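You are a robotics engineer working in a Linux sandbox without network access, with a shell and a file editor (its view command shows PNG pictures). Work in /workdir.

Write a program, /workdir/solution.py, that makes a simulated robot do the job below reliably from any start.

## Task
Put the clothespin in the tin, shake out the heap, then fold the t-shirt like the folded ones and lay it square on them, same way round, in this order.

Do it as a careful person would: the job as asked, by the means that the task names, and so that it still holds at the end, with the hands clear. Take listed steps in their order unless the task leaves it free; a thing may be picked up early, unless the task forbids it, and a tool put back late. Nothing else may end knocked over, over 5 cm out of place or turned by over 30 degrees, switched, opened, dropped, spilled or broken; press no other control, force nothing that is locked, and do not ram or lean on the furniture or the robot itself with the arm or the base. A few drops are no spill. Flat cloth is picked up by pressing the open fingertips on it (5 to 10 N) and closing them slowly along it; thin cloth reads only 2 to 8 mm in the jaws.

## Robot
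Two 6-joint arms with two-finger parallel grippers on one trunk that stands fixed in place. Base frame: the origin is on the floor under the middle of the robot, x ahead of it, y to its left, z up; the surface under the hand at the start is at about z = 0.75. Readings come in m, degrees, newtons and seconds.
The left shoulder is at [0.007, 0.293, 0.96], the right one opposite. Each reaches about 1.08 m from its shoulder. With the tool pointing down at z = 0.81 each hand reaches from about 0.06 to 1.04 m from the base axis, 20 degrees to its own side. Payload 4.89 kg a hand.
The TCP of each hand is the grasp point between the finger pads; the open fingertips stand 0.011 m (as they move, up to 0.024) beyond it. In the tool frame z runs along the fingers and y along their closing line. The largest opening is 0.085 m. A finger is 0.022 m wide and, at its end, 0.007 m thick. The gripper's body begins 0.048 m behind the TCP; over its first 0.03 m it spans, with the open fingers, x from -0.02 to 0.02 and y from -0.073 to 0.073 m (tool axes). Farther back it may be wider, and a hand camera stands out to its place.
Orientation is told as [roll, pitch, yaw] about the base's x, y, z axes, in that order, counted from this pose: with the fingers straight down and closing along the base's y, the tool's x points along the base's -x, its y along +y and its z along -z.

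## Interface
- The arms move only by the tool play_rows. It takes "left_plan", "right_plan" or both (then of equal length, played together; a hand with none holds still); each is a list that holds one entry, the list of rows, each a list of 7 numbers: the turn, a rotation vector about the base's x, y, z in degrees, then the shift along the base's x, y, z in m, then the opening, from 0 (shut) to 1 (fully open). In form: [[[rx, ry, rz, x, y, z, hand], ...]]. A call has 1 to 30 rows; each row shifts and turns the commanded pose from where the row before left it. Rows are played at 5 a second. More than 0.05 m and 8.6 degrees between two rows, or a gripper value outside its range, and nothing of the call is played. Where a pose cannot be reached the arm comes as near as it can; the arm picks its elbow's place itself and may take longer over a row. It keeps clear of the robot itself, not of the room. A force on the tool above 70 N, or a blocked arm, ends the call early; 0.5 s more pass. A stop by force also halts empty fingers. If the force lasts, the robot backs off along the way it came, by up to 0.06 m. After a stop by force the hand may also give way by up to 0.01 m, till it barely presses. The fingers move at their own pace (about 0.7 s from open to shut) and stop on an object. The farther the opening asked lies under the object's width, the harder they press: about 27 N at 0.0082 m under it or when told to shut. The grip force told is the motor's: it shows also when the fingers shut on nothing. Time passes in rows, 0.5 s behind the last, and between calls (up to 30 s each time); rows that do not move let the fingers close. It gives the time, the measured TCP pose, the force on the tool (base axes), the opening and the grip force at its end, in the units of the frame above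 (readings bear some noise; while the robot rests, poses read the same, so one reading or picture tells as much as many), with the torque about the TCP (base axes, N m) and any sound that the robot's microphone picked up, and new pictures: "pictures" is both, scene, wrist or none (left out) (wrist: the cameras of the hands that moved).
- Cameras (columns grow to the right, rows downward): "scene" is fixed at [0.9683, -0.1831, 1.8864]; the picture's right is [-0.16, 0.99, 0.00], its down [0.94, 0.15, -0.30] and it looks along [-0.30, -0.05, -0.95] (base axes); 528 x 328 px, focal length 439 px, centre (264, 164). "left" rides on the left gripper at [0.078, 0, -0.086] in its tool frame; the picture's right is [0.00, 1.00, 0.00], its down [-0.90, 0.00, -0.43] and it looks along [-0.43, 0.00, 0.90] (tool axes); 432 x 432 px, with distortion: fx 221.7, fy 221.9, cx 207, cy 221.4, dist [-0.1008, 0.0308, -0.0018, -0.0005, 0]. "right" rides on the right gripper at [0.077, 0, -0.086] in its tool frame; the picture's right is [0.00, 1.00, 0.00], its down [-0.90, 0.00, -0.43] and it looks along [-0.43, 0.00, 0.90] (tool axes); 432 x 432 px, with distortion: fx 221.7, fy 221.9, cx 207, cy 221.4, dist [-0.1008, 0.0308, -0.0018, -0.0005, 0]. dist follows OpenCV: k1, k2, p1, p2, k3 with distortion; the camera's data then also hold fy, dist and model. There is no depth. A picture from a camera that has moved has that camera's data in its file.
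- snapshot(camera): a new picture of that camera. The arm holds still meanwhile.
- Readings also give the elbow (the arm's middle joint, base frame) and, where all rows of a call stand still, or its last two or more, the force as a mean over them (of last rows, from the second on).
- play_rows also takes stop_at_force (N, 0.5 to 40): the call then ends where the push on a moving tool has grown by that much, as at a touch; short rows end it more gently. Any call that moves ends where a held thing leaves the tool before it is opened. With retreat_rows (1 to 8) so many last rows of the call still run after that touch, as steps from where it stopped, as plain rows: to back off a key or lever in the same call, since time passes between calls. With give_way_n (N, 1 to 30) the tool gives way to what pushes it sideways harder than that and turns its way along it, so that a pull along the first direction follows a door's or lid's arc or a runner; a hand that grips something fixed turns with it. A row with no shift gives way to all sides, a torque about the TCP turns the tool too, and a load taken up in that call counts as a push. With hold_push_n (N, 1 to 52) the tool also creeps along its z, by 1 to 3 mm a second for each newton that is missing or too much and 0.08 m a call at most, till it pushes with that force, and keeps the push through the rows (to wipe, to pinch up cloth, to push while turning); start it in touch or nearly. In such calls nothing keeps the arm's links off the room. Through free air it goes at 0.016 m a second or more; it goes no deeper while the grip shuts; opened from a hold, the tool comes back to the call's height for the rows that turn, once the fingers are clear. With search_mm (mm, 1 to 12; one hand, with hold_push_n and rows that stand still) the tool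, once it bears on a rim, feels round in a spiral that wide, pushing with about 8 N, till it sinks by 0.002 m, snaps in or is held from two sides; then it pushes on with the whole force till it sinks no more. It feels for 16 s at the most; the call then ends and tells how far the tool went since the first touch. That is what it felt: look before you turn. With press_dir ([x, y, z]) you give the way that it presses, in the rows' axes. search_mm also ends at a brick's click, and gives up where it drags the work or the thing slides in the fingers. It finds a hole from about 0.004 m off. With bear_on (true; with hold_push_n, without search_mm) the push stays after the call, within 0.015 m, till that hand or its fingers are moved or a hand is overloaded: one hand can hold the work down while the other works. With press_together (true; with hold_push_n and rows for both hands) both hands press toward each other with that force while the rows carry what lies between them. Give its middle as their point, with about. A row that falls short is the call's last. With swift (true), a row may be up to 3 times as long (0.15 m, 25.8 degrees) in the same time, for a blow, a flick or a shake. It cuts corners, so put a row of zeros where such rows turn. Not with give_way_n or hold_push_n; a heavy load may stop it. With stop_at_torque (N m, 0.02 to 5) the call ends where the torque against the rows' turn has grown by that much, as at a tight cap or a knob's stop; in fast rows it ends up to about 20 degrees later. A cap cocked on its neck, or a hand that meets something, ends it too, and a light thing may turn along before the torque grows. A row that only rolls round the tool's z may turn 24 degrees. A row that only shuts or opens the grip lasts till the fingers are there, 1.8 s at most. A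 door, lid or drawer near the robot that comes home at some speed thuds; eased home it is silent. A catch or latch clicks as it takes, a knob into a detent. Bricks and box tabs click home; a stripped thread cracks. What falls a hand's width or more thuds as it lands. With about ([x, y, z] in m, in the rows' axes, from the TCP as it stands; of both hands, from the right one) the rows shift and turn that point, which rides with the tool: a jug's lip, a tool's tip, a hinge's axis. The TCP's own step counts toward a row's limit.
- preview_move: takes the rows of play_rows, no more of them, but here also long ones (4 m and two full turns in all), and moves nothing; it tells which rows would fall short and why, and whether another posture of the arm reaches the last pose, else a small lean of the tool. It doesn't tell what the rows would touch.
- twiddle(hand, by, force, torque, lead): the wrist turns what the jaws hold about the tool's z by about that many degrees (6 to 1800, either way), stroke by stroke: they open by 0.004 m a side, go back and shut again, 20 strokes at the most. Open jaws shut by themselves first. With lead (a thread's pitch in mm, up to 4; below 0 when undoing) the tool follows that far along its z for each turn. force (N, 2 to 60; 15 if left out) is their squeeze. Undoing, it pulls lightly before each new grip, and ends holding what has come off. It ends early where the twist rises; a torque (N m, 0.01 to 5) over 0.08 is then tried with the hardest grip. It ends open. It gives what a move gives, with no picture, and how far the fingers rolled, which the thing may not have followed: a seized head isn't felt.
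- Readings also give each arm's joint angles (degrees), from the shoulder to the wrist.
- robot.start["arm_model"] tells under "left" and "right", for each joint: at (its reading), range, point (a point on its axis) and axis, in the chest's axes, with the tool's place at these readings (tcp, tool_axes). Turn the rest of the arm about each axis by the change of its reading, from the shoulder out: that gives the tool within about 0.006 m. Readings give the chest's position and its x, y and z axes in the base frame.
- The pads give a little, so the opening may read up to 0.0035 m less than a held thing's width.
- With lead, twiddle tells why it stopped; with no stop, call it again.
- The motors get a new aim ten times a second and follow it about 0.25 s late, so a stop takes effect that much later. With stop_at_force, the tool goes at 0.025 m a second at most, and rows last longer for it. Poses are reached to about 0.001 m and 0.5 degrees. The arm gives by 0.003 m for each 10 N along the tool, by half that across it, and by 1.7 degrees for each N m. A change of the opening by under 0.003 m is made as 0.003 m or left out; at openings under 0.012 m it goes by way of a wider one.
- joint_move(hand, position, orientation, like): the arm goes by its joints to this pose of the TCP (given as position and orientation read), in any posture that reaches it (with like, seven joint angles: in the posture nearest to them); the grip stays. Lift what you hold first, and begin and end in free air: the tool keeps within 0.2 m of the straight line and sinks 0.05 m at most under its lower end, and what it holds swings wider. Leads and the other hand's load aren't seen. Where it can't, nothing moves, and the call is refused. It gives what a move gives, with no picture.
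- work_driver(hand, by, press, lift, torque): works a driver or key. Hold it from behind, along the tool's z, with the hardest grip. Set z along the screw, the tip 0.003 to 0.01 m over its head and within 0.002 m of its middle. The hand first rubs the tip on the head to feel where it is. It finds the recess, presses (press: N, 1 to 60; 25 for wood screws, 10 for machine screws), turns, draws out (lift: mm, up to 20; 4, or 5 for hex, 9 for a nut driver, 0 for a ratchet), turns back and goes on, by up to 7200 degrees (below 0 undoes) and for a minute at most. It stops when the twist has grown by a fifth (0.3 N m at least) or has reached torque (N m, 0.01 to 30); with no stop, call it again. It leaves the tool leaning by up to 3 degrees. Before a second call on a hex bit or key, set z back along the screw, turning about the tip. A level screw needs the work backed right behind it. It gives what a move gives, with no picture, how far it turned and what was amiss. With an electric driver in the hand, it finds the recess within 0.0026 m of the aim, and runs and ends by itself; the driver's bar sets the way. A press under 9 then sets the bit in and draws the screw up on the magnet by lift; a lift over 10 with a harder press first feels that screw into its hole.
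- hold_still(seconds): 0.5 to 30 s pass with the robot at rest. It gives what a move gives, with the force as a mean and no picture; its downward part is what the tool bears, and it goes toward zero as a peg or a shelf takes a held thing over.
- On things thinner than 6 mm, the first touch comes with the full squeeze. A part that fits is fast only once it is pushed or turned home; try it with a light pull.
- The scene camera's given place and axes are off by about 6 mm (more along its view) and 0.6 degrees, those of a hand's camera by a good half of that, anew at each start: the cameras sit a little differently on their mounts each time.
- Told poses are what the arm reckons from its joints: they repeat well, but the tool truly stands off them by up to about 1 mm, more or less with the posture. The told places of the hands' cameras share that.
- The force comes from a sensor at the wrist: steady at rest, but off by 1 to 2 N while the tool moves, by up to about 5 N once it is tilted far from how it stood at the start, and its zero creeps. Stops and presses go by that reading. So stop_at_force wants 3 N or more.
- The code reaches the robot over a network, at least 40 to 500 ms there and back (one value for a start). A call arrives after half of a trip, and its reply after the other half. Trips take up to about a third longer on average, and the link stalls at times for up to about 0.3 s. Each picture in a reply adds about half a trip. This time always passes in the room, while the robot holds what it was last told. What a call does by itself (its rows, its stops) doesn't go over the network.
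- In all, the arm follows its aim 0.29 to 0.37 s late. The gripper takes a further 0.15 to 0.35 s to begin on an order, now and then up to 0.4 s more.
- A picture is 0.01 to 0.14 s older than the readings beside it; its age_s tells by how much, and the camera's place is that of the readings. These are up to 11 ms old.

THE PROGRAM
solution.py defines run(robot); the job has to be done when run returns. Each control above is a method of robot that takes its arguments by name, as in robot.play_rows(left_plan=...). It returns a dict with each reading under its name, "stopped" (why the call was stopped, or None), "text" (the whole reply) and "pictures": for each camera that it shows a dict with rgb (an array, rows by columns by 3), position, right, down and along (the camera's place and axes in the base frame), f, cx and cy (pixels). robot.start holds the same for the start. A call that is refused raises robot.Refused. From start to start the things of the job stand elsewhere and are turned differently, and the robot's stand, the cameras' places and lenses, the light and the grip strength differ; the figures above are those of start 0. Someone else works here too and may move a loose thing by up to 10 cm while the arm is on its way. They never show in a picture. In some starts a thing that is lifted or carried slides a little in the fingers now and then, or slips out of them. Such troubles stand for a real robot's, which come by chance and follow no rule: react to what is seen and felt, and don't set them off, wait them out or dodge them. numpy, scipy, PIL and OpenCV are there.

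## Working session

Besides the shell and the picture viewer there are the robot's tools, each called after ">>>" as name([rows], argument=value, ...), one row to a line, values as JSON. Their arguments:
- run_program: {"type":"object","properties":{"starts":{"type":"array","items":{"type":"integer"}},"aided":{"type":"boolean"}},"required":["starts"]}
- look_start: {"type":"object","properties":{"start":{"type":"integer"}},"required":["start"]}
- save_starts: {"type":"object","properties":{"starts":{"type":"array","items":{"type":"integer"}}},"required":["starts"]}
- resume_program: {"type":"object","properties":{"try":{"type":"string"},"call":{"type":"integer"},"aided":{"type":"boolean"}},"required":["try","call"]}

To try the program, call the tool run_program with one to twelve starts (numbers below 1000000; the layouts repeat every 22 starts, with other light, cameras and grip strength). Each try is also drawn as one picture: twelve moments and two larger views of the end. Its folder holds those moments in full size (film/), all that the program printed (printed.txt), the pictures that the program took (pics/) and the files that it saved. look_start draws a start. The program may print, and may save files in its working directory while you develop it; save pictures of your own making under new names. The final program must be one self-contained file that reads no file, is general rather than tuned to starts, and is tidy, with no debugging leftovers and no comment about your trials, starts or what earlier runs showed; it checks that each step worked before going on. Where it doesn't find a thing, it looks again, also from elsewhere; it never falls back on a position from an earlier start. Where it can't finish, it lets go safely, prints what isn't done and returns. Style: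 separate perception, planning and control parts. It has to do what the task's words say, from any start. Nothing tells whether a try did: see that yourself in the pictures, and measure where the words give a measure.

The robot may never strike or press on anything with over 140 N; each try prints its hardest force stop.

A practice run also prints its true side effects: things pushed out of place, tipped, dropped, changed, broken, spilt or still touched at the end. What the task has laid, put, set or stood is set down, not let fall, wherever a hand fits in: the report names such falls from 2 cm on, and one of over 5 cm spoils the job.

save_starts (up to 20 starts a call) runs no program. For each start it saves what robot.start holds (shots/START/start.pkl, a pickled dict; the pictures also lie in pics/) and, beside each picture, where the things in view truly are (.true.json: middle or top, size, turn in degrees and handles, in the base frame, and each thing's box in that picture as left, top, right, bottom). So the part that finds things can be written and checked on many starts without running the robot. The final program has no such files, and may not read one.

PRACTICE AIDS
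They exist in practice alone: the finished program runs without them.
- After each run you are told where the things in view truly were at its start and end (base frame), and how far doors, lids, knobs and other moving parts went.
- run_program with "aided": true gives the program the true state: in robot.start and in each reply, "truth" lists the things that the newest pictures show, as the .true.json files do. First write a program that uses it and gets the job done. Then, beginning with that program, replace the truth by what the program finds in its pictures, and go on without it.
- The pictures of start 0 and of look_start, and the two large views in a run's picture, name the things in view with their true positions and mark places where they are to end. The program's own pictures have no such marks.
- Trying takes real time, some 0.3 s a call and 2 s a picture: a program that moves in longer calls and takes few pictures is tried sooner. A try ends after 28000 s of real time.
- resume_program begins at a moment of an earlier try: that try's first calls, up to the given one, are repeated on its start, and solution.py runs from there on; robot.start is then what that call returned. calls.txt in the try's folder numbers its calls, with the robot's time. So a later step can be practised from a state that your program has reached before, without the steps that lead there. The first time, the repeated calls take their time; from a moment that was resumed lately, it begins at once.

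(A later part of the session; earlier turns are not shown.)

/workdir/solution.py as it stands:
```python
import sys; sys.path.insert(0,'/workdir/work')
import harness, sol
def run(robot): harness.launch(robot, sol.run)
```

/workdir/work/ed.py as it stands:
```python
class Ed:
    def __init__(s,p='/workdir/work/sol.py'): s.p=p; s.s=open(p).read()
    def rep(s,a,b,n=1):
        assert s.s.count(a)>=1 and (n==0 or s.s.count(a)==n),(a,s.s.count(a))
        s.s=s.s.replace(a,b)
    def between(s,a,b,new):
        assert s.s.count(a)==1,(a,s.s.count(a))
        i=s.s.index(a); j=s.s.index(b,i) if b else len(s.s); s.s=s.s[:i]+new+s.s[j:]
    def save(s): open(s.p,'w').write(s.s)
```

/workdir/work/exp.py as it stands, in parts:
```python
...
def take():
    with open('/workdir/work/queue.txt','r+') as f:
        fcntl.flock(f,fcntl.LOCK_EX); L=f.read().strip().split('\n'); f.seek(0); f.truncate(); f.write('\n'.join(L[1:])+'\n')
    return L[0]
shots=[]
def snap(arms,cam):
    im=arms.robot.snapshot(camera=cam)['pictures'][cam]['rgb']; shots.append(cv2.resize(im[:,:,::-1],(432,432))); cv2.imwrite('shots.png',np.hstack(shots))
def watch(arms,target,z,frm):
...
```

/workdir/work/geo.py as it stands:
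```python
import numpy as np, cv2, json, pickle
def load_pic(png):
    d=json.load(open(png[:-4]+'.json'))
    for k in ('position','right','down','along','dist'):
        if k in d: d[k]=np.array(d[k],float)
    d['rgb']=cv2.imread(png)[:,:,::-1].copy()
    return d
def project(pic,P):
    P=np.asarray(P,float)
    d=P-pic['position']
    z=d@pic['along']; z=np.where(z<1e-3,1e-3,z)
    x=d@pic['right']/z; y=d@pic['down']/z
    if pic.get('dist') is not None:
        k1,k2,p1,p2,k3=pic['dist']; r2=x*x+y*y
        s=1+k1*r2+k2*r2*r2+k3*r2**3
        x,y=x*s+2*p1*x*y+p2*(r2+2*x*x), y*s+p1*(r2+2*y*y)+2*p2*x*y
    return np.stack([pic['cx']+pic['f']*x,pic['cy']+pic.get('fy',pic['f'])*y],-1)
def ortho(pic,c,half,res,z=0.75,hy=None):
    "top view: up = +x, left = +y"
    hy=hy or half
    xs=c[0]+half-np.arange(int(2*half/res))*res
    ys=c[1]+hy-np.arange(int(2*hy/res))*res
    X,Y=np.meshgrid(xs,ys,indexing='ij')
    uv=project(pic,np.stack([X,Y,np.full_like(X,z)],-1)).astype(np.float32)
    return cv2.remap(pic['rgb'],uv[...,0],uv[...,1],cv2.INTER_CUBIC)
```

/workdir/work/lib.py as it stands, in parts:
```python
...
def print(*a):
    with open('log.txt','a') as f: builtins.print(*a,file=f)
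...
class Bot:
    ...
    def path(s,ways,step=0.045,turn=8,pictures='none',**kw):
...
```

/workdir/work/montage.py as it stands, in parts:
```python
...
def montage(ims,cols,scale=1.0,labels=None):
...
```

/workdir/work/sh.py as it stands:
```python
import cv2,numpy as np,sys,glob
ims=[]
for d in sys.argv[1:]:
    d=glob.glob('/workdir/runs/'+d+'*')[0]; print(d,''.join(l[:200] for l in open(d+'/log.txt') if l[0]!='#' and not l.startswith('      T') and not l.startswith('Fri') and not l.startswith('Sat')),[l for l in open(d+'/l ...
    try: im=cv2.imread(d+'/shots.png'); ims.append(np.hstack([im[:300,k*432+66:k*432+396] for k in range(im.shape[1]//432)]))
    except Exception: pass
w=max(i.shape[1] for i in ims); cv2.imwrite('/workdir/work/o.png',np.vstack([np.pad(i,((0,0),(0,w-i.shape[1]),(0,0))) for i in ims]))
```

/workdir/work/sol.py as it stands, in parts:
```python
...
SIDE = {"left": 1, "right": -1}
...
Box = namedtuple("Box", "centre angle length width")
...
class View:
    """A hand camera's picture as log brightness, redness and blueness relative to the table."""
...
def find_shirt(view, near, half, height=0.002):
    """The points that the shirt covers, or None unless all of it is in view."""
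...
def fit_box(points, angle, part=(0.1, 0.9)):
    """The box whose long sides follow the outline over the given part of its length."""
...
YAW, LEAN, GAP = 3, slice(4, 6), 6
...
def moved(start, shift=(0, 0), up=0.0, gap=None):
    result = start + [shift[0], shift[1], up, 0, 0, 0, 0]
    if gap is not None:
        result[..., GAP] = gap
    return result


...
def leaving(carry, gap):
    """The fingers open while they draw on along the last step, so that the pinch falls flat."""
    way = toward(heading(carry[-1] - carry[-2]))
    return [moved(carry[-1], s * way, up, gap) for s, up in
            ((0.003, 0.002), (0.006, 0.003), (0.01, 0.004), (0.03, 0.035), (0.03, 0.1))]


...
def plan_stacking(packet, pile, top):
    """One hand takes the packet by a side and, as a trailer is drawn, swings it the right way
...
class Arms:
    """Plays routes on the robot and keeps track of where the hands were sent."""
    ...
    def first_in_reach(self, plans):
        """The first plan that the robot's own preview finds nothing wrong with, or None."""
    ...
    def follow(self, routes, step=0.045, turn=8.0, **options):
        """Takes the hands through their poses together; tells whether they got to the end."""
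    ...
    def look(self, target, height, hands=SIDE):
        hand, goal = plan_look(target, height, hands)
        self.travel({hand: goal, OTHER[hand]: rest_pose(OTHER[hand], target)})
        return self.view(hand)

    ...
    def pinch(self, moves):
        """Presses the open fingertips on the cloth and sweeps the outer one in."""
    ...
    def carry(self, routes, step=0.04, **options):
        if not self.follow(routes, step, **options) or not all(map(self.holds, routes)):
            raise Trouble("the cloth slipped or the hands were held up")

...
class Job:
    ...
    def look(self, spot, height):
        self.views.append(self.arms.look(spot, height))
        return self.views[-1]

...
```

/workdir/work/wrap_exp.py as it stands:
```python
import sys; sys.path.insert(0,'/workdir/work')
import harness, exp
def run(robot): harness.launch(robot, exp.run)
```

View /workdir/work/o.png

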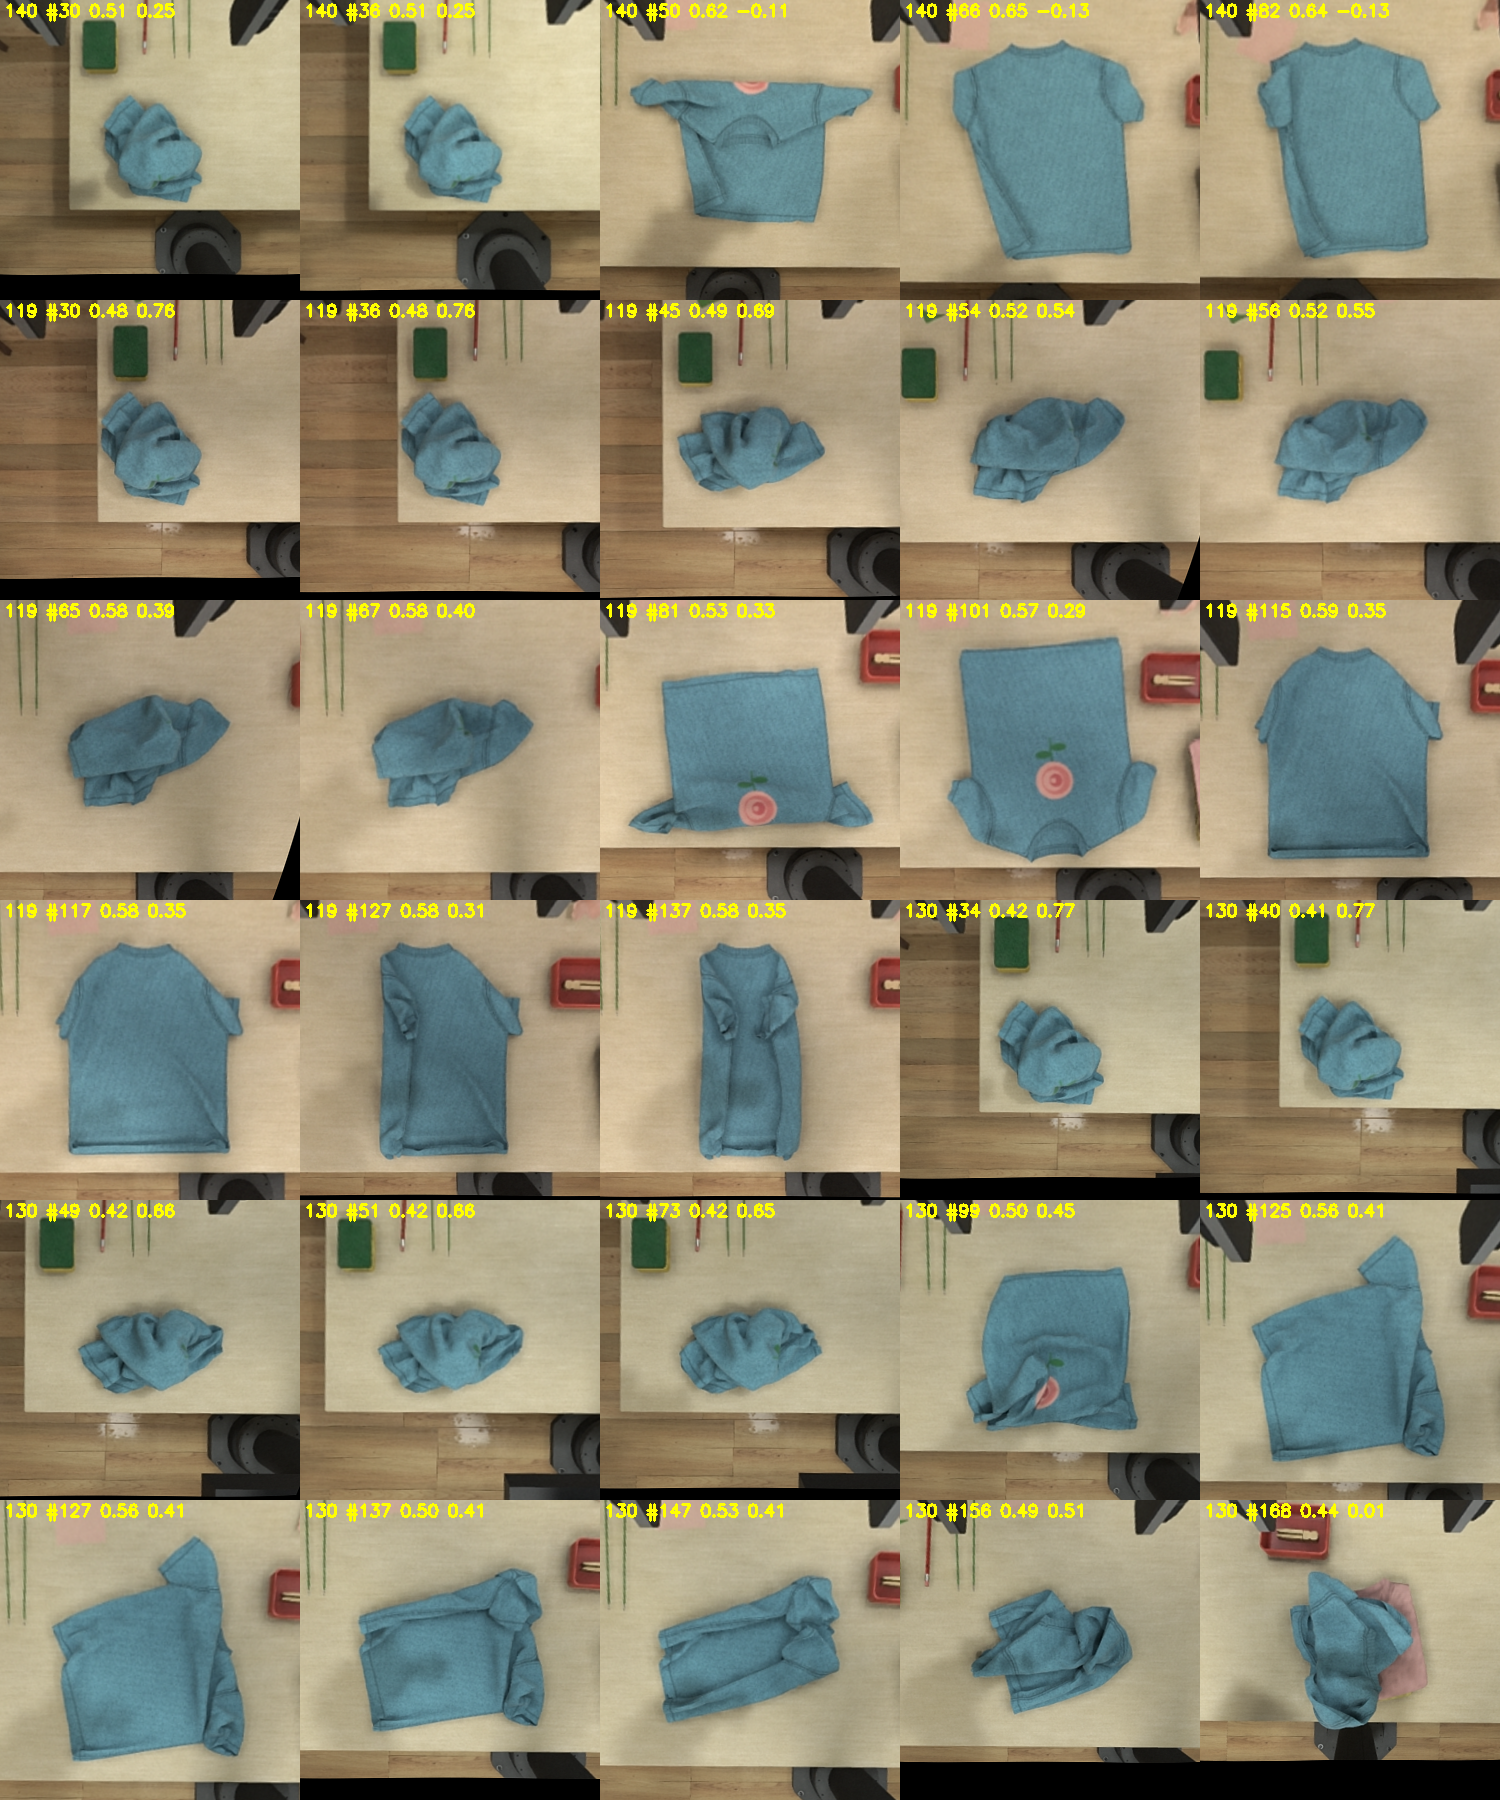

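```bash
cd /workdir && grep '^#\|>' runs/033_start130/log.txt | awk '/^#51 /,/^#73 /' | cut -c1-250; grep '^#\|>' runs/033_start119/log.txt | awk '/^#137 /,/^#150 /' | cut -c1-200;  awk '/^#36 /,/^#51 /' runs/033_start140/log.txt | cut -c1-210
```

```text
#51 snapshot {'camera': 'left'} view<look<look<locate
#52 preview w2.0 left hand would fall short: row 5, 10 (row 5: the arm would meet the other arm; short by 0.054 m and 0.0 degrees; another posture of the arm reaches the last pose) | right hand would fall short: row 5, 10 (row 5: the arm would meet t
#53 preview w1.5 left hand would fall short: row 5, 10 (row 5: the arm would meet the other arm; short by 0.043 m and 0.0 degrees; another posture of the arm reaches the last pose) | right hand would fall short: row 5, 10 (row 5: the arm would meet t
#54 preview w1.4 left hand would fall short: row 4, 5, 10, 11 (row 4: the arm would meet the other arm; short by 0.035 m and 0.0 degrees; another posture of the arm reaches the last pose) | right hand would fall short: row 4, 10, 11 (row 4: the arm w
#55 preview w1.3 left hand would fall short: row 4, 5, 10 (row 4: the arm would meet the other arm; short by 0.037 m and 0.0 degrees; another posture of the arm reaches the last pose) | right hand would fall short: row 4, 10 (row 4: the arm would mee
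#56 preview w1.2 left hand would fall short: row 10 (row 10: the arm would meet the other arm; short by 0.011 m and 0.0 degrees; another posture of the arm reaches the last pose) | right hand would fall short: row 6, 10 (row 6: the arm would meet the
#57 preview w1.2 left hand would fall short: row 5 (row 5: the arm would meet the other arm; short by 0.054 m and 0.0 degrees; another posture of the arm reaches the last pose) | right hand would fall short: row 5 (row 5: the arm would meet the other
#58 preview w0.7 every row is in reach
#59 91.3 w3 n9 travel<pinch<hang_and_lay L [0.415, 0.792, 0.852] [0, 0, -11] F[0.0, 0.2, -0.1] o0.0520 R [0.451, 0.522, 0.854] [0, -35, 47] F[-0.7, 1.0, 0.7] o0.0524 
#60 snapshot {'camera': 'left'} view<pinch<hang_and_lay
#61 snapshot {'camera': 'right'} view<pinch<hang_and_lay
#62 93.8 w5 n4 pinch<hang_and_lay<open_out L [0.415, 0.792, 0.773] [0, 0, -11] F[-0.2, 0.3, 3.1] o0.0524 R [0.451, 0.521, 0.776] [0, -35, 47] F[-1.5, 0.7, 2.8] o0.0527 
#63 96.0 w18 n3 pinch<hang_and_lay<open_out L [0.41, 0.767, 0.777] [0, 0, -11] F[-0.5, -0.6, 4.9] o0.0032 R [0.43, 0.537, 0.779] [0, -35, 47] F[-0.2, 0.5, 3.3] o0.0036 
#64 97.5 w17 n17 carry<hang_and_lay<open_out L [0.41, 0.767, 0.807] [0, 0, -11] F[-0.5, -0.1, -0.6] o0.0032 R [0.433, 0.537, 0.83] [4, -34, 46] F[-1.2, 1.4, -0.3] o0.0036 
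      > left hand out of reach, approached as far as the arm can: row 2 (row 2: the arm would meet the other arm; short by 0.027 m and 0.0 degrees)
#65 100.2 w21 n1 let_go<fold L [0.41, 0.766, 0.788] [0, 0, -11] F[-0.5, -0.2, -0.1] o0.0032 R [0.432, 0.537, 0.785] [4, -34, 46] F[-1.2, 0.7, 0.3] o0.0036 
#66 102.0 w9 n5 let_go<fold L [0.41, 0.767, 0.878] [0, 0, -11] F[-0.3, 0.5, -0.3] o0.0400 R [0.433, 0.538, 0.836] [4, -34, 46] F[-0.8, 1.0, -0.5] o0.0403 
      > right hand out of reach, approached as far as the arm can: row 4 (row 4: the arm would meet the other arm; short by 0.038 m and 0.0 degrees)
#67 103.1 w2 n9 travel<look<look L [0.41, 0.767, 0.923] [0, 0, -11] F[-0.4, 0.0, -0.4] o0.0400 R [0.432, 0.538, 0.839] [4, -34, 46] F[-0.9, 0.5, 0.0] o0.0403 
      > right hand out of reach, approached as far as the arm can: row 1 (row 1: the arm would meet the other arm; short by 0.079 m and 1.0 degrees)
#68 105.0 w2 n1 withdraw<travel<look L [0.41, 0.767, 0.923] [0, 0, -11] F[-0.7, 0.3, -0.5] o0.0851 
#69 108.3 w2 n12 withdraw<travel<look L [0.52, 0.4, 1.059] [0, 0, 0] F[-0.4, 0.4, -0.6] o0.0851 
#70 110.3 w2 n2 withdraw<travel<look R [0.433, 0.538, 0.908] [4, -34, 45] F[-0.8, 1.1, -0.1] o0.0848 
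#71 116.0 w4 n24 withdraw<travel<look R [0.518, -0.401, 1.06] [0, 0, 0] F[-0.1, -0.3, 0.4] o0.0848 
#72 118.7 w2 n4 travel<look<look L [0.488, 0.659, 1.176] [0, 7, 0] F[-0.5, 0.7, -0.6] o0.0851 R [0.52, -0.3, 1.061] [0, 0, 0] F[0.3, -1.0, -0.1] o0.0848 
#73 snapshot {'camera': 'left'} view<look<look<locate
#137 snapshot {'camera': 'left'} view<look<look<locate
#138 preview w1.2 every row is in reach
#139 277.8 w4 n9 travel<pinch<move_cloth L [0.775, 0.426, 0.853] [0, 0, -89] F[-0.3, -0.2, -0.6] o0.0437 R [0.751, 0.267, 0.855] [0, -20, 76] F[0.1, -0.4, 1.2] o0.0437 
#140 snapshot {'camera': 'left'} view<pinch<move_cloth
#141 snapshot {'camera': 'right'} view<pinch<move_cloth
#142 280.0 w5 n4 pinch<move_cloth<fold L [0.774, 0.426, 0.775] [0, 0, -89] F[-0.1, -1.0, 3.4] o0.0440 R [0.751, 0.267, 0.777] [0, -20, 76] F[-0.5, 0.2, 2.4] o0.0440 
#143 282.1 w14 n3 pinch<move_cloth<fold L [0.752, 0.426, 0.777] [0, 0, -89] F[-1.0, 0.5, 4.6] o0.0033 R [0.728, 0.271, 0.777] [0, -20, 76] F[1.0, -0.9, 2.2] o0.0000 
#144 283.9 w16 n2 pinch<move_cloth<fold R [0.751, 0.267, 0.796] [0, -20, 76] F[-1.0, -1.0, 1.3] o0.0440 
#145 285.4 w11 n3 pinch<move_cloth<fold R [0.746, 0.267, 0.776] [0, -20, 75] F[-0.4, -0.4, 3.0] o0.0440 
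#146 286.8 w13 n3 pinch<move_cloth<fold R [0.725, 0.271, 0.778] [0, -20, 75] F[1.5, -0.9, 4.6] o0.0000 
#147 288.7 w15 n2 pinch<move_cloth<fold R [0.751, 0.266, 0.795] [0, -20, 75] F[-0.3, -0.8, 1.1] o0.0444 
#148 290.2 w12 n3 pinch<move_cloth<fold R [0.743, 0.267, 0.777] [0, -20, 76] F[0.5, -0.8, 2.6] o0.0444 
#149 291.8 w12 n3 pinch<move_cloth<fold R [0.722, 0.271, 0.778] [0, -20, 76] F[1.8, -0.6, 4.8] o0.0000 
#150 293.6 w13 n2 pinch<move_cloth<fold R [0.751, 0.267, 0.797] [0, -20, 76] F[-0.2, 0.1, 1.5] o0.0440 
#36 snapshot {'camera': 'left'} view<look<look<locate
#37 preview w0.9 every row is in reach
#38 70.4 w3 n9 travel<pinch<hang_and_lay L [0.603, 0.299, 0.853] [0, 0, -75] F[-0.2, 0.1, 0.5] o0.0525 R [0.416, 0.182, 0.854] [0, 10, -63] F[0.1, -0.3, -0.7] o0.0520 
#39 snapshot {'camera': 'left'} view<pinch<hang_and_lay
#40 snapshot {'camera': 'right'} view<pinch<hang_and_lay
#41 73.5 w7 n4 pinch<hang_and_lay<open_out L [0.603, 0.298, 0.774] [0, 0, -75] F[-0.3, 0.3, 5.9] o0.0528 R [0.417, 0.183, 0.776] [0, 10, -64] F[0.0, -0.7, 5.8] o0.0525 
      T blue t-shirt [[0.511, 0.166, 0.751], [0.505, 0.239, 0.751], [0.608, 0.295, 0.751], [0.43, 0.192, 0.751]] neck [0.532, 0.329, 0.755] open 0.21 top 0.858 box [[0.624, 0.294, 0.763], [0.558, 0.344, 0.752],
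#42 75.8 w19 n3 pinch<hang_and_lay<open_out L [0.578, 0.292, 0.778] [0, 0, -75] F[1.5, 0.5, 5.3] o0.0029 R [0.439, 0.192, 0.78] [0, 10, -64] F[-1.9, -0.9, 5.5] o0.0021 
      T blue t-shirt [[0.511, 0.166, 0.751], [0.507, 0.239, 0.751], [0.579, 0.288, 0.751], [0.433, 0.195, 0.751]] neck [0.532, 0.33, 0.755] open 0.19 top 0.857 box [[0.611, 0.224, 0.757], [0.558, 0.345, 0.752],
#43 81.2 w35 n20 carry<hang_and_lay<open_out L [0.507, -0.018, 1.203] [0, 0, 0] F[0.1, 0.2, -0.1] o0.0029 R [0.507, -0.228, 1.204] [2, 1, 0] F[-0.1, 0.8, -0.4] o0.0021 
      T blue t-shirt [[0.485, -0.217, 0.849], [0.469, -0.11, 0.898], [0.512, -0.018, 1.175], [0.509, -0.236, 1.156]] neck [0.461, -0.065, 0.985] open 0.18 top 1.202 box [[0.558, -0.249, 1.105], [0.522, -0.008, 
#44 88.3 w50 n4 pull_taut<hang_and_lay<open_out L [0.507, 0.124, 1.203] [0, 0, 0] F[0.2, -3.9, -0.3] o0.0029 R [0.508, -0.368, 1.203] [2, 1, 0] F[0.3, 3.0, -0.4] o0.0021 STOP stopped in row 4 (right hand): the 
      > stopped in row 4 (right hand): the force on the tool changed by as much as was asked; the commanded pose now lies on the row's line, as far along as the tool got
      T blue t-shirt [[0.525, -0.224, 0.915], [0.517, -0.073, 0.972], [0.513, 0.124, 1.175], [0.511, -0.351, 1.167]] neck [0.509, -0.104, 1.093] open 0.19 top 1.201 box [[0.524, -0.368, 1.186], [0.537, 0.12, 1.
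#45 89.5 w7 n1 carry<pull_taut<hang_and_lay L [0.507, 0.114, 1.203] [0, 0, 0] F[-0.2, -1.2, -0.3] o0.0029 R [0.508, -0.359, 1.204] [2, 1, 0] F[-0.7, 1.1, -1.0] o0.0021 
      T blue t-shirt [[0.523, -0.226, 0.904], [0.51, -0.072, 0.959], [0.512, 0.114, 1.175], [0.512, -0.346, 1.164]] neck [0.504, -0.104, 1.08] open 0.18 top 1.201 box [[0.524, -0.359, 1.187], [0.536, 0.11, 1.18
#46 92.1 w15 n8 carry<shake<hang_and_lay L [0.507, 0.114, 1.203] [0, 0, 0] F[-0.1, -1.5, -0.5] o0.0029 R [0.508, -0.358, 1.204] [2, 1, 0] F[-0.2, 1.5, -0.6] o0.0021 
      T blue t-shirt [[0.527, -0.227, 0.903], [0.51, -0.066, 0.955], [0.512, 0.114, 1.175], [0.512, -0.346, 1.163]] neck [0.502, -0.104, 1.08] open 0.18 top 1.202 box [[0.524, -0.359, 1.186], [0.536, 0.11, 1.18
#47 96.2 w23 n15 carry<hang_and_lay<open_out L [0.729, 0.113, 0.793] [0, 0, 0] F[-0.4, -1.8, 0.5] o0.0029 R [0.728, -0.359, 0.793] [0, 0, 0] F[-0.8, 1.0, -0.9] o0.0021 
      T blue t-shirt [[0.475, -0.228, 0.752], [0.524, -0.055, 0.765], [0.734, 0.113, 0.766], [0.73, -0.345, 0.755]] neck [0.644, -0.101, 0.77] open 0.55 top 0.792 box [[0.75, 0.115, 0.775], [0.499, 0.005, 0.764
#48 98.5 w14 n6 hang_and_lay<open_out L [0.759, 0.114, 0.892] [0, 0, 0] F[0.0, 0.1, -0.1] o0.0387 R [0.759, -0.358, 0.892] [0, 0, 0] F[0.2, -0.3, -1.5] o0.0387 
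      T clothespin [0.758, -0.456, 0.762] 90.0
      T blue t-shirt [[0.483, -0.228, 0.752], [0.525, -0.054, 0.765], [0.735, 0.114, 0.751], [0.736, -0.328, 0.755]] neck [0.639, -0.093, 0.756] open 0.59 top 0.784 box [[0.747, 0.133, 0.765], [0.498, 0.007, 0.
      T tin [0.754, -0.454, 0.767] -90.0
#49 102.3 w5 n9 travel<look<look L [0.52, 0.428, 1.061] [0, 0, 0] F[-0.2, 0.0, -0.1] o0.0853 R [0.641, -0.123, 1.175] [0, 7, 0] F[-0.3, 0.0, -0.2] o0.0853 
      T blue t-shirt [[0.483, -0.228, 0.752], [0.525, -0.054, 0.765], [0.735, 0.114, 0.751], [0.736, -0.328, 0.755]] neck [0.639, -0.093, 0.756] open 0.59 top 0.784 box [[0.746, 0.133, 0.765], [0.498, 0.007, 0.
#50 snapshot {'camera': 'right'} view<look<look<locate
  * body Box(centre=array([ 0.618, -0.118]), angle=np.float64(363.0832852013034), length=np.float64(0.28638708795466694), width=np.float64(0.26575539133660986)) area 0.084708 False
#51 preview w2.0 every row is in reach
```

```bash
cd /workdir && ls runs/033_start119/pics/*.png | tail -4; python3 - <<'E'
import sys; sys.path.insert(0,'/workdir/work')
from geo import *; import glob
fs=sorted(glob.glob('/workdir/runs/033_start119/pics/*.png'))
ims=[]
for f in fs[-3:]:
    p=load_pic(f); im=ortho(p,[0.72,0.34],0.13,0.0005,0.758)[:,:,::-1].copy()
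    for x,y in((0.728,0.271),(0.774,0.263),(0.752,0.426),(0.796,0.426)):
        if y<0.3: y+=0.008
        cv2.circle(im,(int((0.47-y)/0.0005),int((0.85-x)/0.0005)),5,(0,0,255),-1)
    ims.append(im)
cv2.imwrite('/workdir/work/o.png',np.hstack(ims))
E
```

```text
runs/033_start119/pics/160_left.png
runs/033_start119/pics/166_left.png
runs/033_start119/pics/170_left.png
runs/033_start119/pics/171_right.png
```

View /workdir/work/o.png

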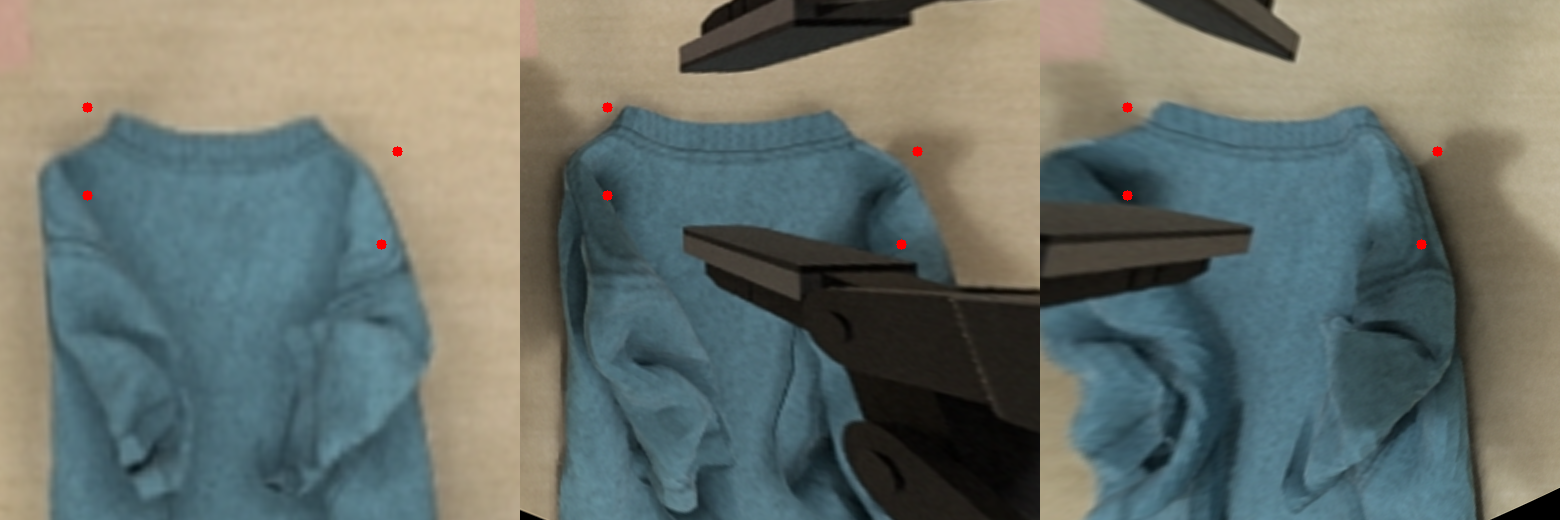

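```bash
cd /workdir && python3 - <<'E'
import sys; sys.path.insert(0,'/workdir/work')
from ed import Ed
e=Ed()
e.rep("for rest, height in ((0.22, 0.068), (0.09, 0.068), (0.035, 0.04), (0, 0.022)):","for rest, height in STACK_PROFILE:")
e.rep("def plan_stacking(","STACK_PROFILE = ((0.22, 0.068), (0.09, 0.068), (0.035, 0.04), (0, 0.022))\n\n\ndef plan_stacking(")
e.save()
E
cat >> work/exp.py <<'E'
def lift(arms,prof,packet=None,pile=None,step=0.03,cuts=(10,11,12)):
    packet=packet or Box(np.array([0.667,-0.1105]),184.4,0.229,0.188); pile=pile or Box(np.array([0.74,-0.475]),5.8,0.212,0.174)
    sol.STACK_PROFILE=prof
    m=arms.first_in_reach(plan_stacking(packet,pile,0.042))['right']
    arms.pinch({'right':m})
    arms.carry({'right':m.carry[:9]},step); watch(arms,pile.centre+(0,0.1),0.86,130); snap(arms,'left')
    for a,c in zip((9,)+cuts,cuts+(99,)):
        arms.carry({'right':m.carry[a:c]},step)
        if c<99: snap(arms,'left')
    arms.follow({'right':m.leave})
    return pile
def run(robot):
    line=take(); sol.print('variant',line); arms=Arms(robot)
    pile=eval(line)
    if pile is None: return
    v=arms.look(pile.centre,0.36,['right']); shots.append(v.picture['rgb'][:,:,::-1]); cv2.imwrite('shots.png',np.hstack(shots))
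    p=find_shirt(v,pile.centre,0.4,0.06); sol.print('laid',fit_box(p,pile.angle),len(p)*9e-6)
E
cat > work/queue.txt <<'E'
lift(arms,((0.24,0.06),(0.19,0.13),(0.11,0.135),(0.05,0.09),(0.015,0.05),(0,0.022)),cuts=(11,12,13))
E
cp work/wrap_exp.py solution.py; grep -n . runs/033_start143/calls.txt | sed -n 96,101p
```

```text
96:96 176.0 s snapshot
97:97 178.1 s play_rows
98:98 178.4 s snapshot
99:99 179.6 s preview_move
100:100 184.4 s play_rows
101:101 184.7 s snapshot
```

>>> resume_program(try="033_start143", call=98, aided=true)

```text
start 143: the program ran to its end; ended at 210 s after 18 calls; force stops 0; side effects: none; picture: runs/034_start143/film.png
truly, at the start (base frame, m): clothespin middle [0.766, -0.137, 0.758], turned -111.0 degrees; peg tin top [0.962, -0.431, 0.754], turned -93.0 degrees; blue t-shirt middle [0.713, 0.232, 0.782], its own corners (two of the hem, then the upper outer ends) [[0.738, 0.157, 0.751], [0.711, 0.225, 0.751], [0.796, 0.305, 0.751], [0.653, 0.16, 0.751]], the middle of its top edge [0.714, 0.319, 0.755], 21% lying open
truly, at the end (base frame, m): clothespin middle [0.959, -0.434, 0.762], turned -93.0 degrees; peg tin top [0.962, -0.434, 0.754], turned -92.0 degrees; blue t-shirt middle [0.721, -0.457, 0.803], its own corners (two of the hem, then the upper outer ends) [[0.781, -0.411, 0.804], [0.788, -0.503, 0.808], [0.73, -0.524, 0.808], [0.722, -0.378, 0.785]], the middle of its top edge [0.818, -0.432, 0.793], 29% lying open; folded t-shirt middle [0.749, -0.486, 0.781], turned -84.0 degrees; tin middle [0.962, -0.434, 0.767], turned -92.0 degrees; narrow three-petal cone middle [1.129, -0.486, 0.777], its own corners [[1.103, -0.457, 0.752], [1.117, -0.524, 0.752], [1.154, -0.514, 0.752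], [1.159, -0.459, 0.751]], 67% lying open; wide three-petal cone middle [1.132, -0.404, 0.768], its own corners [[1.097, -0.37, 0.766], [1.104, -0.444, 0.759], [1.123, -0.443, 0.78], [1.158, -0.398, 0.753]], 49% lying open
```

```bash
cd /workdir/work && python3 sh.py 034
```

```text
/workdir/runs/034_start143   * variant lift(arms,((0.24,0.06),(0.19,0.13),(0.11,0.135),(0.05,0.09),(0.015,0.05),(0,0.022)),cuts=(11,12,13))
  * laid Box(centre=array([ 0.721, -0.455]), angle=np.float64(9.235682414985963), length=np.float64(0.20830092782263662), width=np.float64(0.19010857032408024)) 0.038493
END Fri Dec 25 19:17:28 2026 wall 147
 ['      T blue t-shirt [[0.781, -0.411, 0.804], [0.788, -0.503, 0.808], [0.73, -0.524, 0.808], [0.722, -0.378, 0.785]] neck [0.818, -0.432, 0.793] open 0.29 top 0.84 box [[0.838, -0.531, 0.793], [0.811, -0.336, 0.777], [0.613, -0.388, 0.782], [0.644, -0.566, 0.803]]\n']
```

View /workdir/work/o.png

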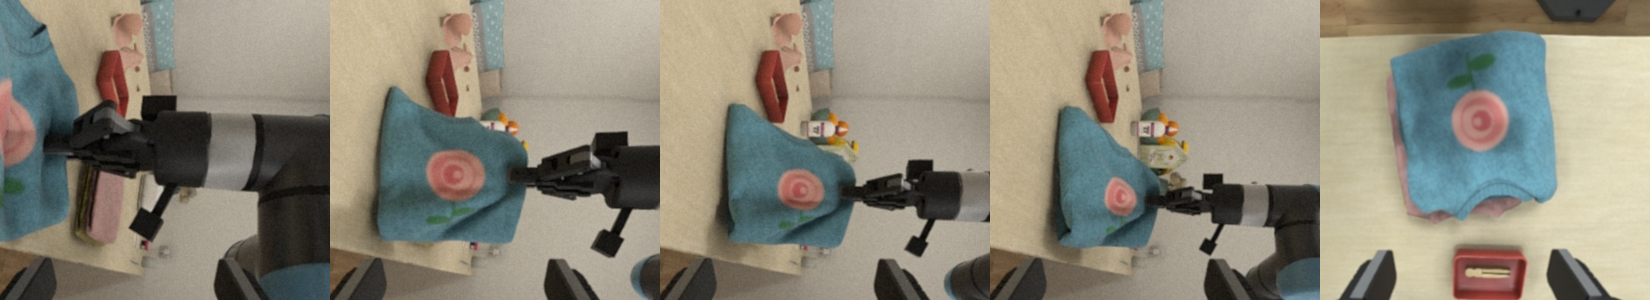

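```bash
cd /workdir && cat > work/zoom.py <<'E'
"zoom.py z png..."
import sys,glob; sys.path.insert(0,'/workdir/work')
from geo import *; from montage import montage; import sol
ims=[];lab=[]
for a in sys.argv[1:]:
    run,k,z=a.split(':'); z=float(z); f=sorted(glob.glob('/workdir/runs/'+run+'*/pics/*.png'))[int(k)]
    p=load_pic(f); v=sol.View(p,0.085); al=p['along']; c=(p['position']+al*(0.75-p['position'][2])/al[2])[:2]-(0.13,0)
    pts=sol.find_shirt(v,c,0.45,z); c=np.round((pts.min(0)+pts.max(0))/2,2) if pts is not None else c
    im=ortho(p,c,0.16,0.001,0.75+z)[:,:,::-1].copy(); im=np.clip(im*(190/np.percentile(im,90)),0,255).astype(np.uint8)
    ims.append(im); lab.append('%s %s %.2f %.2f'%(run,k,*c))
cv2.imwrite('/workdir/work/o.png',montage(ims,min(5,len(ims)),1,lab))
E
python3 work/zoom.py 033_start143:-4:0.015 033_start143:-1:0.055 034:-1:0.055 031:-1:0.055 030:-1:0.055; grep "T folded" runs/033_start143/log.txt
```

```text
      T folded t-shirt [0.748, -0.482, 0.781] -85.0
      T folded t-shirt [0.755, -0.519, 0.781] -80.0
```

View /workdir/work/o.png

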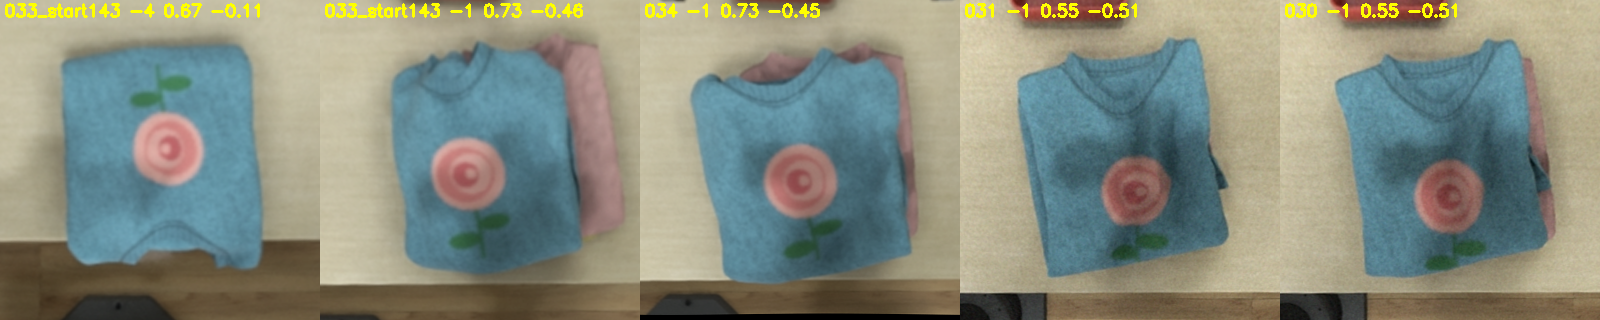

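```bash
cd /workdir && for i in $(seq 15 29); do grep -h variant runs/0${i}_*/log.txt | cut -c12-170 | sed "s/^/$i /"; done; python3 work/zoom.py $(for i in $(seq 15 29); do echo 0$i:-1:0.055; done)
```

```text
15  transfer(arms,packet,pile,gv=-0.09,head=40,depth=0.05,hang=0.29)
16  transfer(arms,packet,pile)
17  transfer(arms,packet,pile,gv=-0.09,head=40,depth=0.05,hang=0.29)
18  transfer(arms,packet,pile)
19  tr2(arms,packet,pile,[(-0.01,0.04,20),(-0.02,0.1,40),(-0.02,0.2,50),(-0.02,0.28,50)],[(0.16,0.23,50),(0.16,0.18,50),(0.1,0.135,50),(0.04,0.065,50),(0,0.025,45
20  tr2(arms,packet,pile,[(-0.01,0.04,0),(-0.02,0.1,0),(-0.02,0.2,0),(-0.02,0.28,0)],[(0.19,0.24,0),(0.19,0.19,0),(0.12,0.14,10),(0.04,0.065,22),(0,0.02,32)],off=
21  tr2(arms,packet,pile,[(-0.01,0.04,20),(-0.02,0.1,40),(-0.02,0.2,35),(-0.02,0.28,22)],[(0.19,0.23,22),(0.19,0.175,22),(0.13,0.16,15),(0.1,0.1,5),(0.06,0.055,5)
22  tr2(arms,packet,pile,[(-0.01,0.04,20),(-0.02,0.1,40),(-0.02,0.2,50),(-0.02,0.28,50)],[(0.16,0.23,50),(0.16,0.18,50),(0.1,0.135,50),(0.085,0.115,45,0.02),(0.07
23  tr2(arms,packet,pile,[(-0.01,0.04,15),(-0.02,0.1,30),(-0.02,0.2,30),(-0.02,0.26,30)],[(0.15,0.21,30),(0.15,0.16,30),(0.1,0.13,30),(0.05,0.07,30),(0,0.03,30)],
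24  drag(arms,packet,pile)
25  twist(arms,packet)
26  uturn(arms,packet,pile)
27  uturn(arms,packet,pile,second=0,tw=True)
28  drag(arms,packet,pile,h=0.105,lean=-10,depth=0.042,along=0.012)
29  tr2(arms,packet,pile._replace(angle=187.5),[(-0.0,0.04,5),(0.02,0.1,8),(0.07,0.18,8),(0.1,0.26,8)],[(0.16,0.22,8),(0.16,0.185,8),(0.12,0.14,8),(0.04,0.065,10)
```

View /workdir/work/o.png

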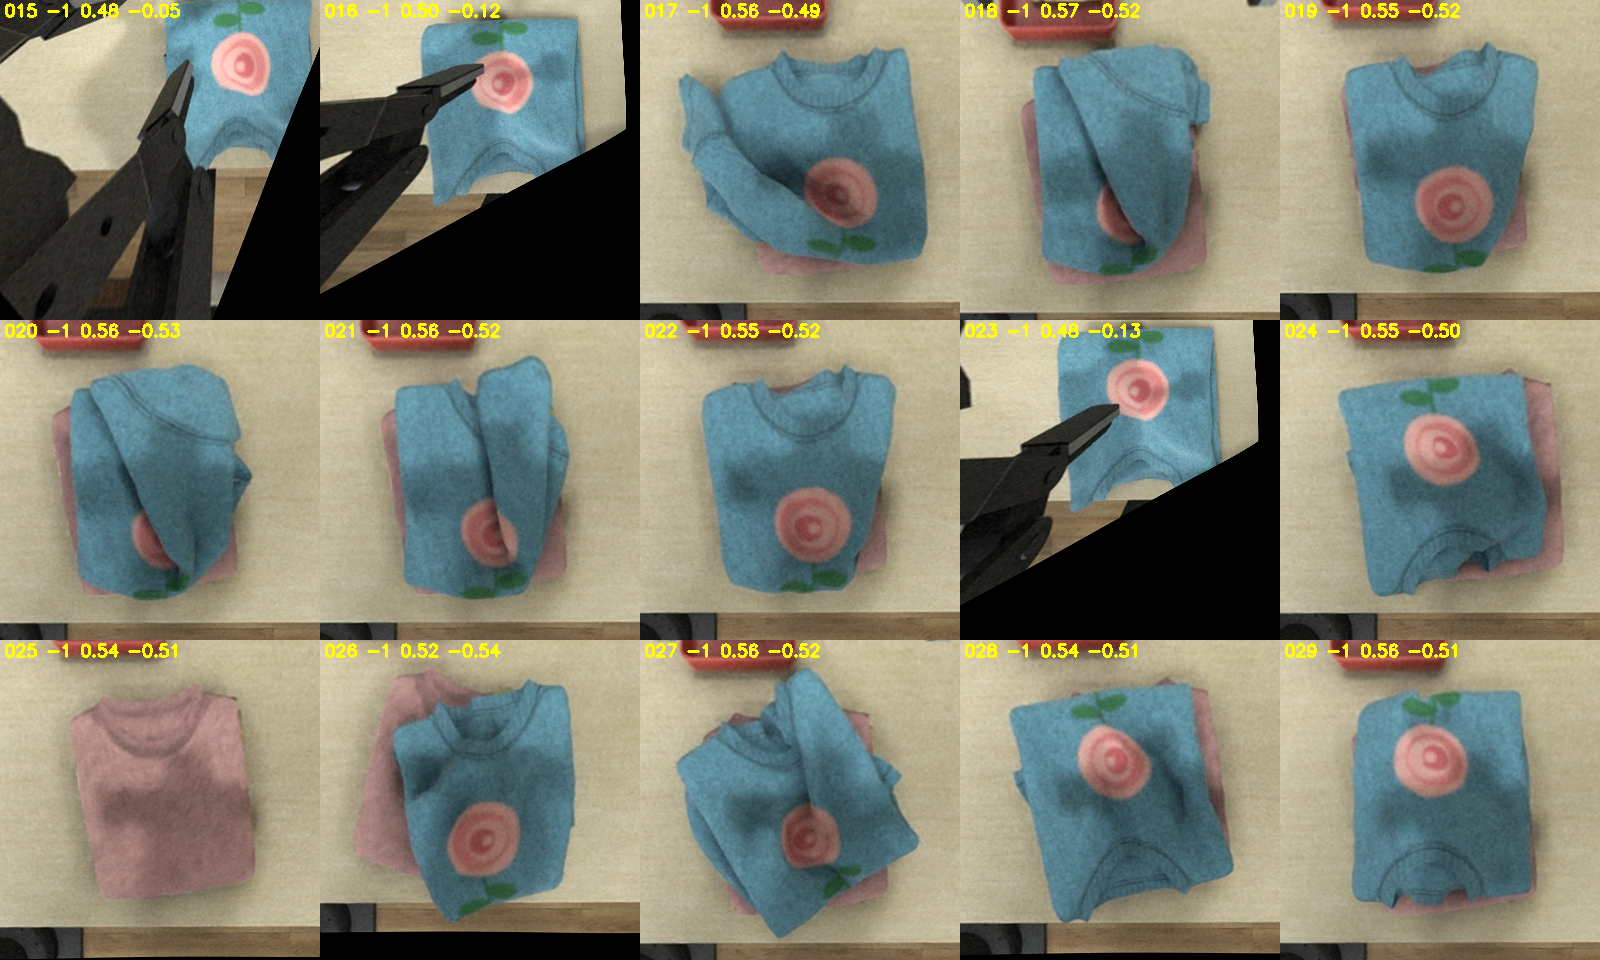

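```bash
cd /workdir && cat >> work/exp.py <<'E'
def shk(arms,pats,lay=True):
    base={h:arms.sent[h].copy() for h in SIDE}
    for h in SIDE: base[h][GAP]=0; arms.sent[h][GAP]=0
    for pat in pats:
        R={}
        for h in SIDE:
            P=np.array([(0,0,0)]+list(pat),float)*[1,SIDE[h],1]; R[h+'_plan']=[np.c_[np.zeros((len(pat),3)),np.diff(P,axis=0),np.zeros(len(pat))].tolist()]
        arms.reply=arms.robot.play_rows(**R,swift=True,pictures='wrist')
        shots.append(cv2.resize(arms.robot.snapshot(camera='scene')['pictures']['scene']['rgb'][:,:,::-1],(432,432)))
    if lay:
        arms.carry({h:[moved(base[h],(s,0),z-0.43) for s,z in((-0.1,0.33),(-0.09,0.26),(0.07,0.07),(0.22,0.02))] for h in SIDE},0.048)
        arms.follow({h:leaving([moved(arms.sent[h],(-0.1,0)),arms.sent[h]],0.04) for h in SIDE})
        v=arms.look(np.array([0.6,-0.12]),0.5,['right']); shots.append(v.picture['rgb'][:,:,::-1]); cv2.imwrite('shots.png',np.hstack(shots))
Z=(0,0,0)
V=[(0,0,0.05),(0,0,0.05),(0,0,-0.095),(0,0,-0.095)]*3+[Z]
H=[(0.07,0,0),(0.07,0,0),(-0.07,0,0),(-0.07,0,0)]*3+[Z]
IO=[(0,-0.1,0),(0,-0.1,0),Z,Z]*3
E
cat > work/queue.txt <<'E'
shk(arms,[V,H,IO])
E
```

```text
(no output)
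```

>>> resume_program(try="033_start140", call=45, aided=true)

```text
start 140: the program ran to its end; ended at 114 s after 10 calls; force stops 0; side effects: none; picture: runs/035_start140/film.png
truly, at the start (base frame, m): clothespin middle [0.524, -0.11, 0.758], turned 43.0 degrees; peg tin top [0.754, -0.453, 0.754], turned -90.0 degrees; blue t-shirt middle [0.508, 0.245, 0.782], its own corners (two of the hem, then the upper outer ends) [[0.511, 0.166, 0.751], [0.504, 0.238, 0.751], [0.607, 0.293, 0.751], [0.43, 0.191, 0.751]], the middle of its top edge [0.532, 0.328, 0.755], 21% lying open; sponge middle [0.72, 0.35, 0.766]; pencil middle [0.8, 0.26, 0.754], turned -2.0 degrees; folded t-shirt middle [0.552, -0.513, 0.781], turned -83.0 degrees; folded t-shirt middle [0.554, -0.517, 0.76], turned -85.0 degrees; paper offcut middle [0.851, 0.333, 0.75], its own corners [[0.831, 0.34, 0.75], [0.847, 0.303, 0.75], [0.85, 0.302, 0.75], [0.87, 0.358, 0.75]], 100% lying open; rose stem middle [0.83, 0.205, 0.752], turned 2.0 degrees
truly, at the end (base frame, m): clothespin middle [0.758, -0.457, 0.762], turned 90.0 degrees; peg tin top [0.754, -0.455, 0.754], turned -90.0 degrees; blue t-shirt middle [0.665, -0.094, 0.757], its own corners (two of the hem, then the upper outer ends) [[0.477, -0.25, 0.752], [0.488, 0.072, 0.753], [0.731, 0.115, 0.751], [0.739, -0.324, 0.756]], the middle of its top edge [0.645, -0.094, 0.756], 67% lying open; sponge middle [0.72, 0.35, 0.766]; pencil middle [0.8, 0.26, 0.754], turned -2.0 degrees
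```

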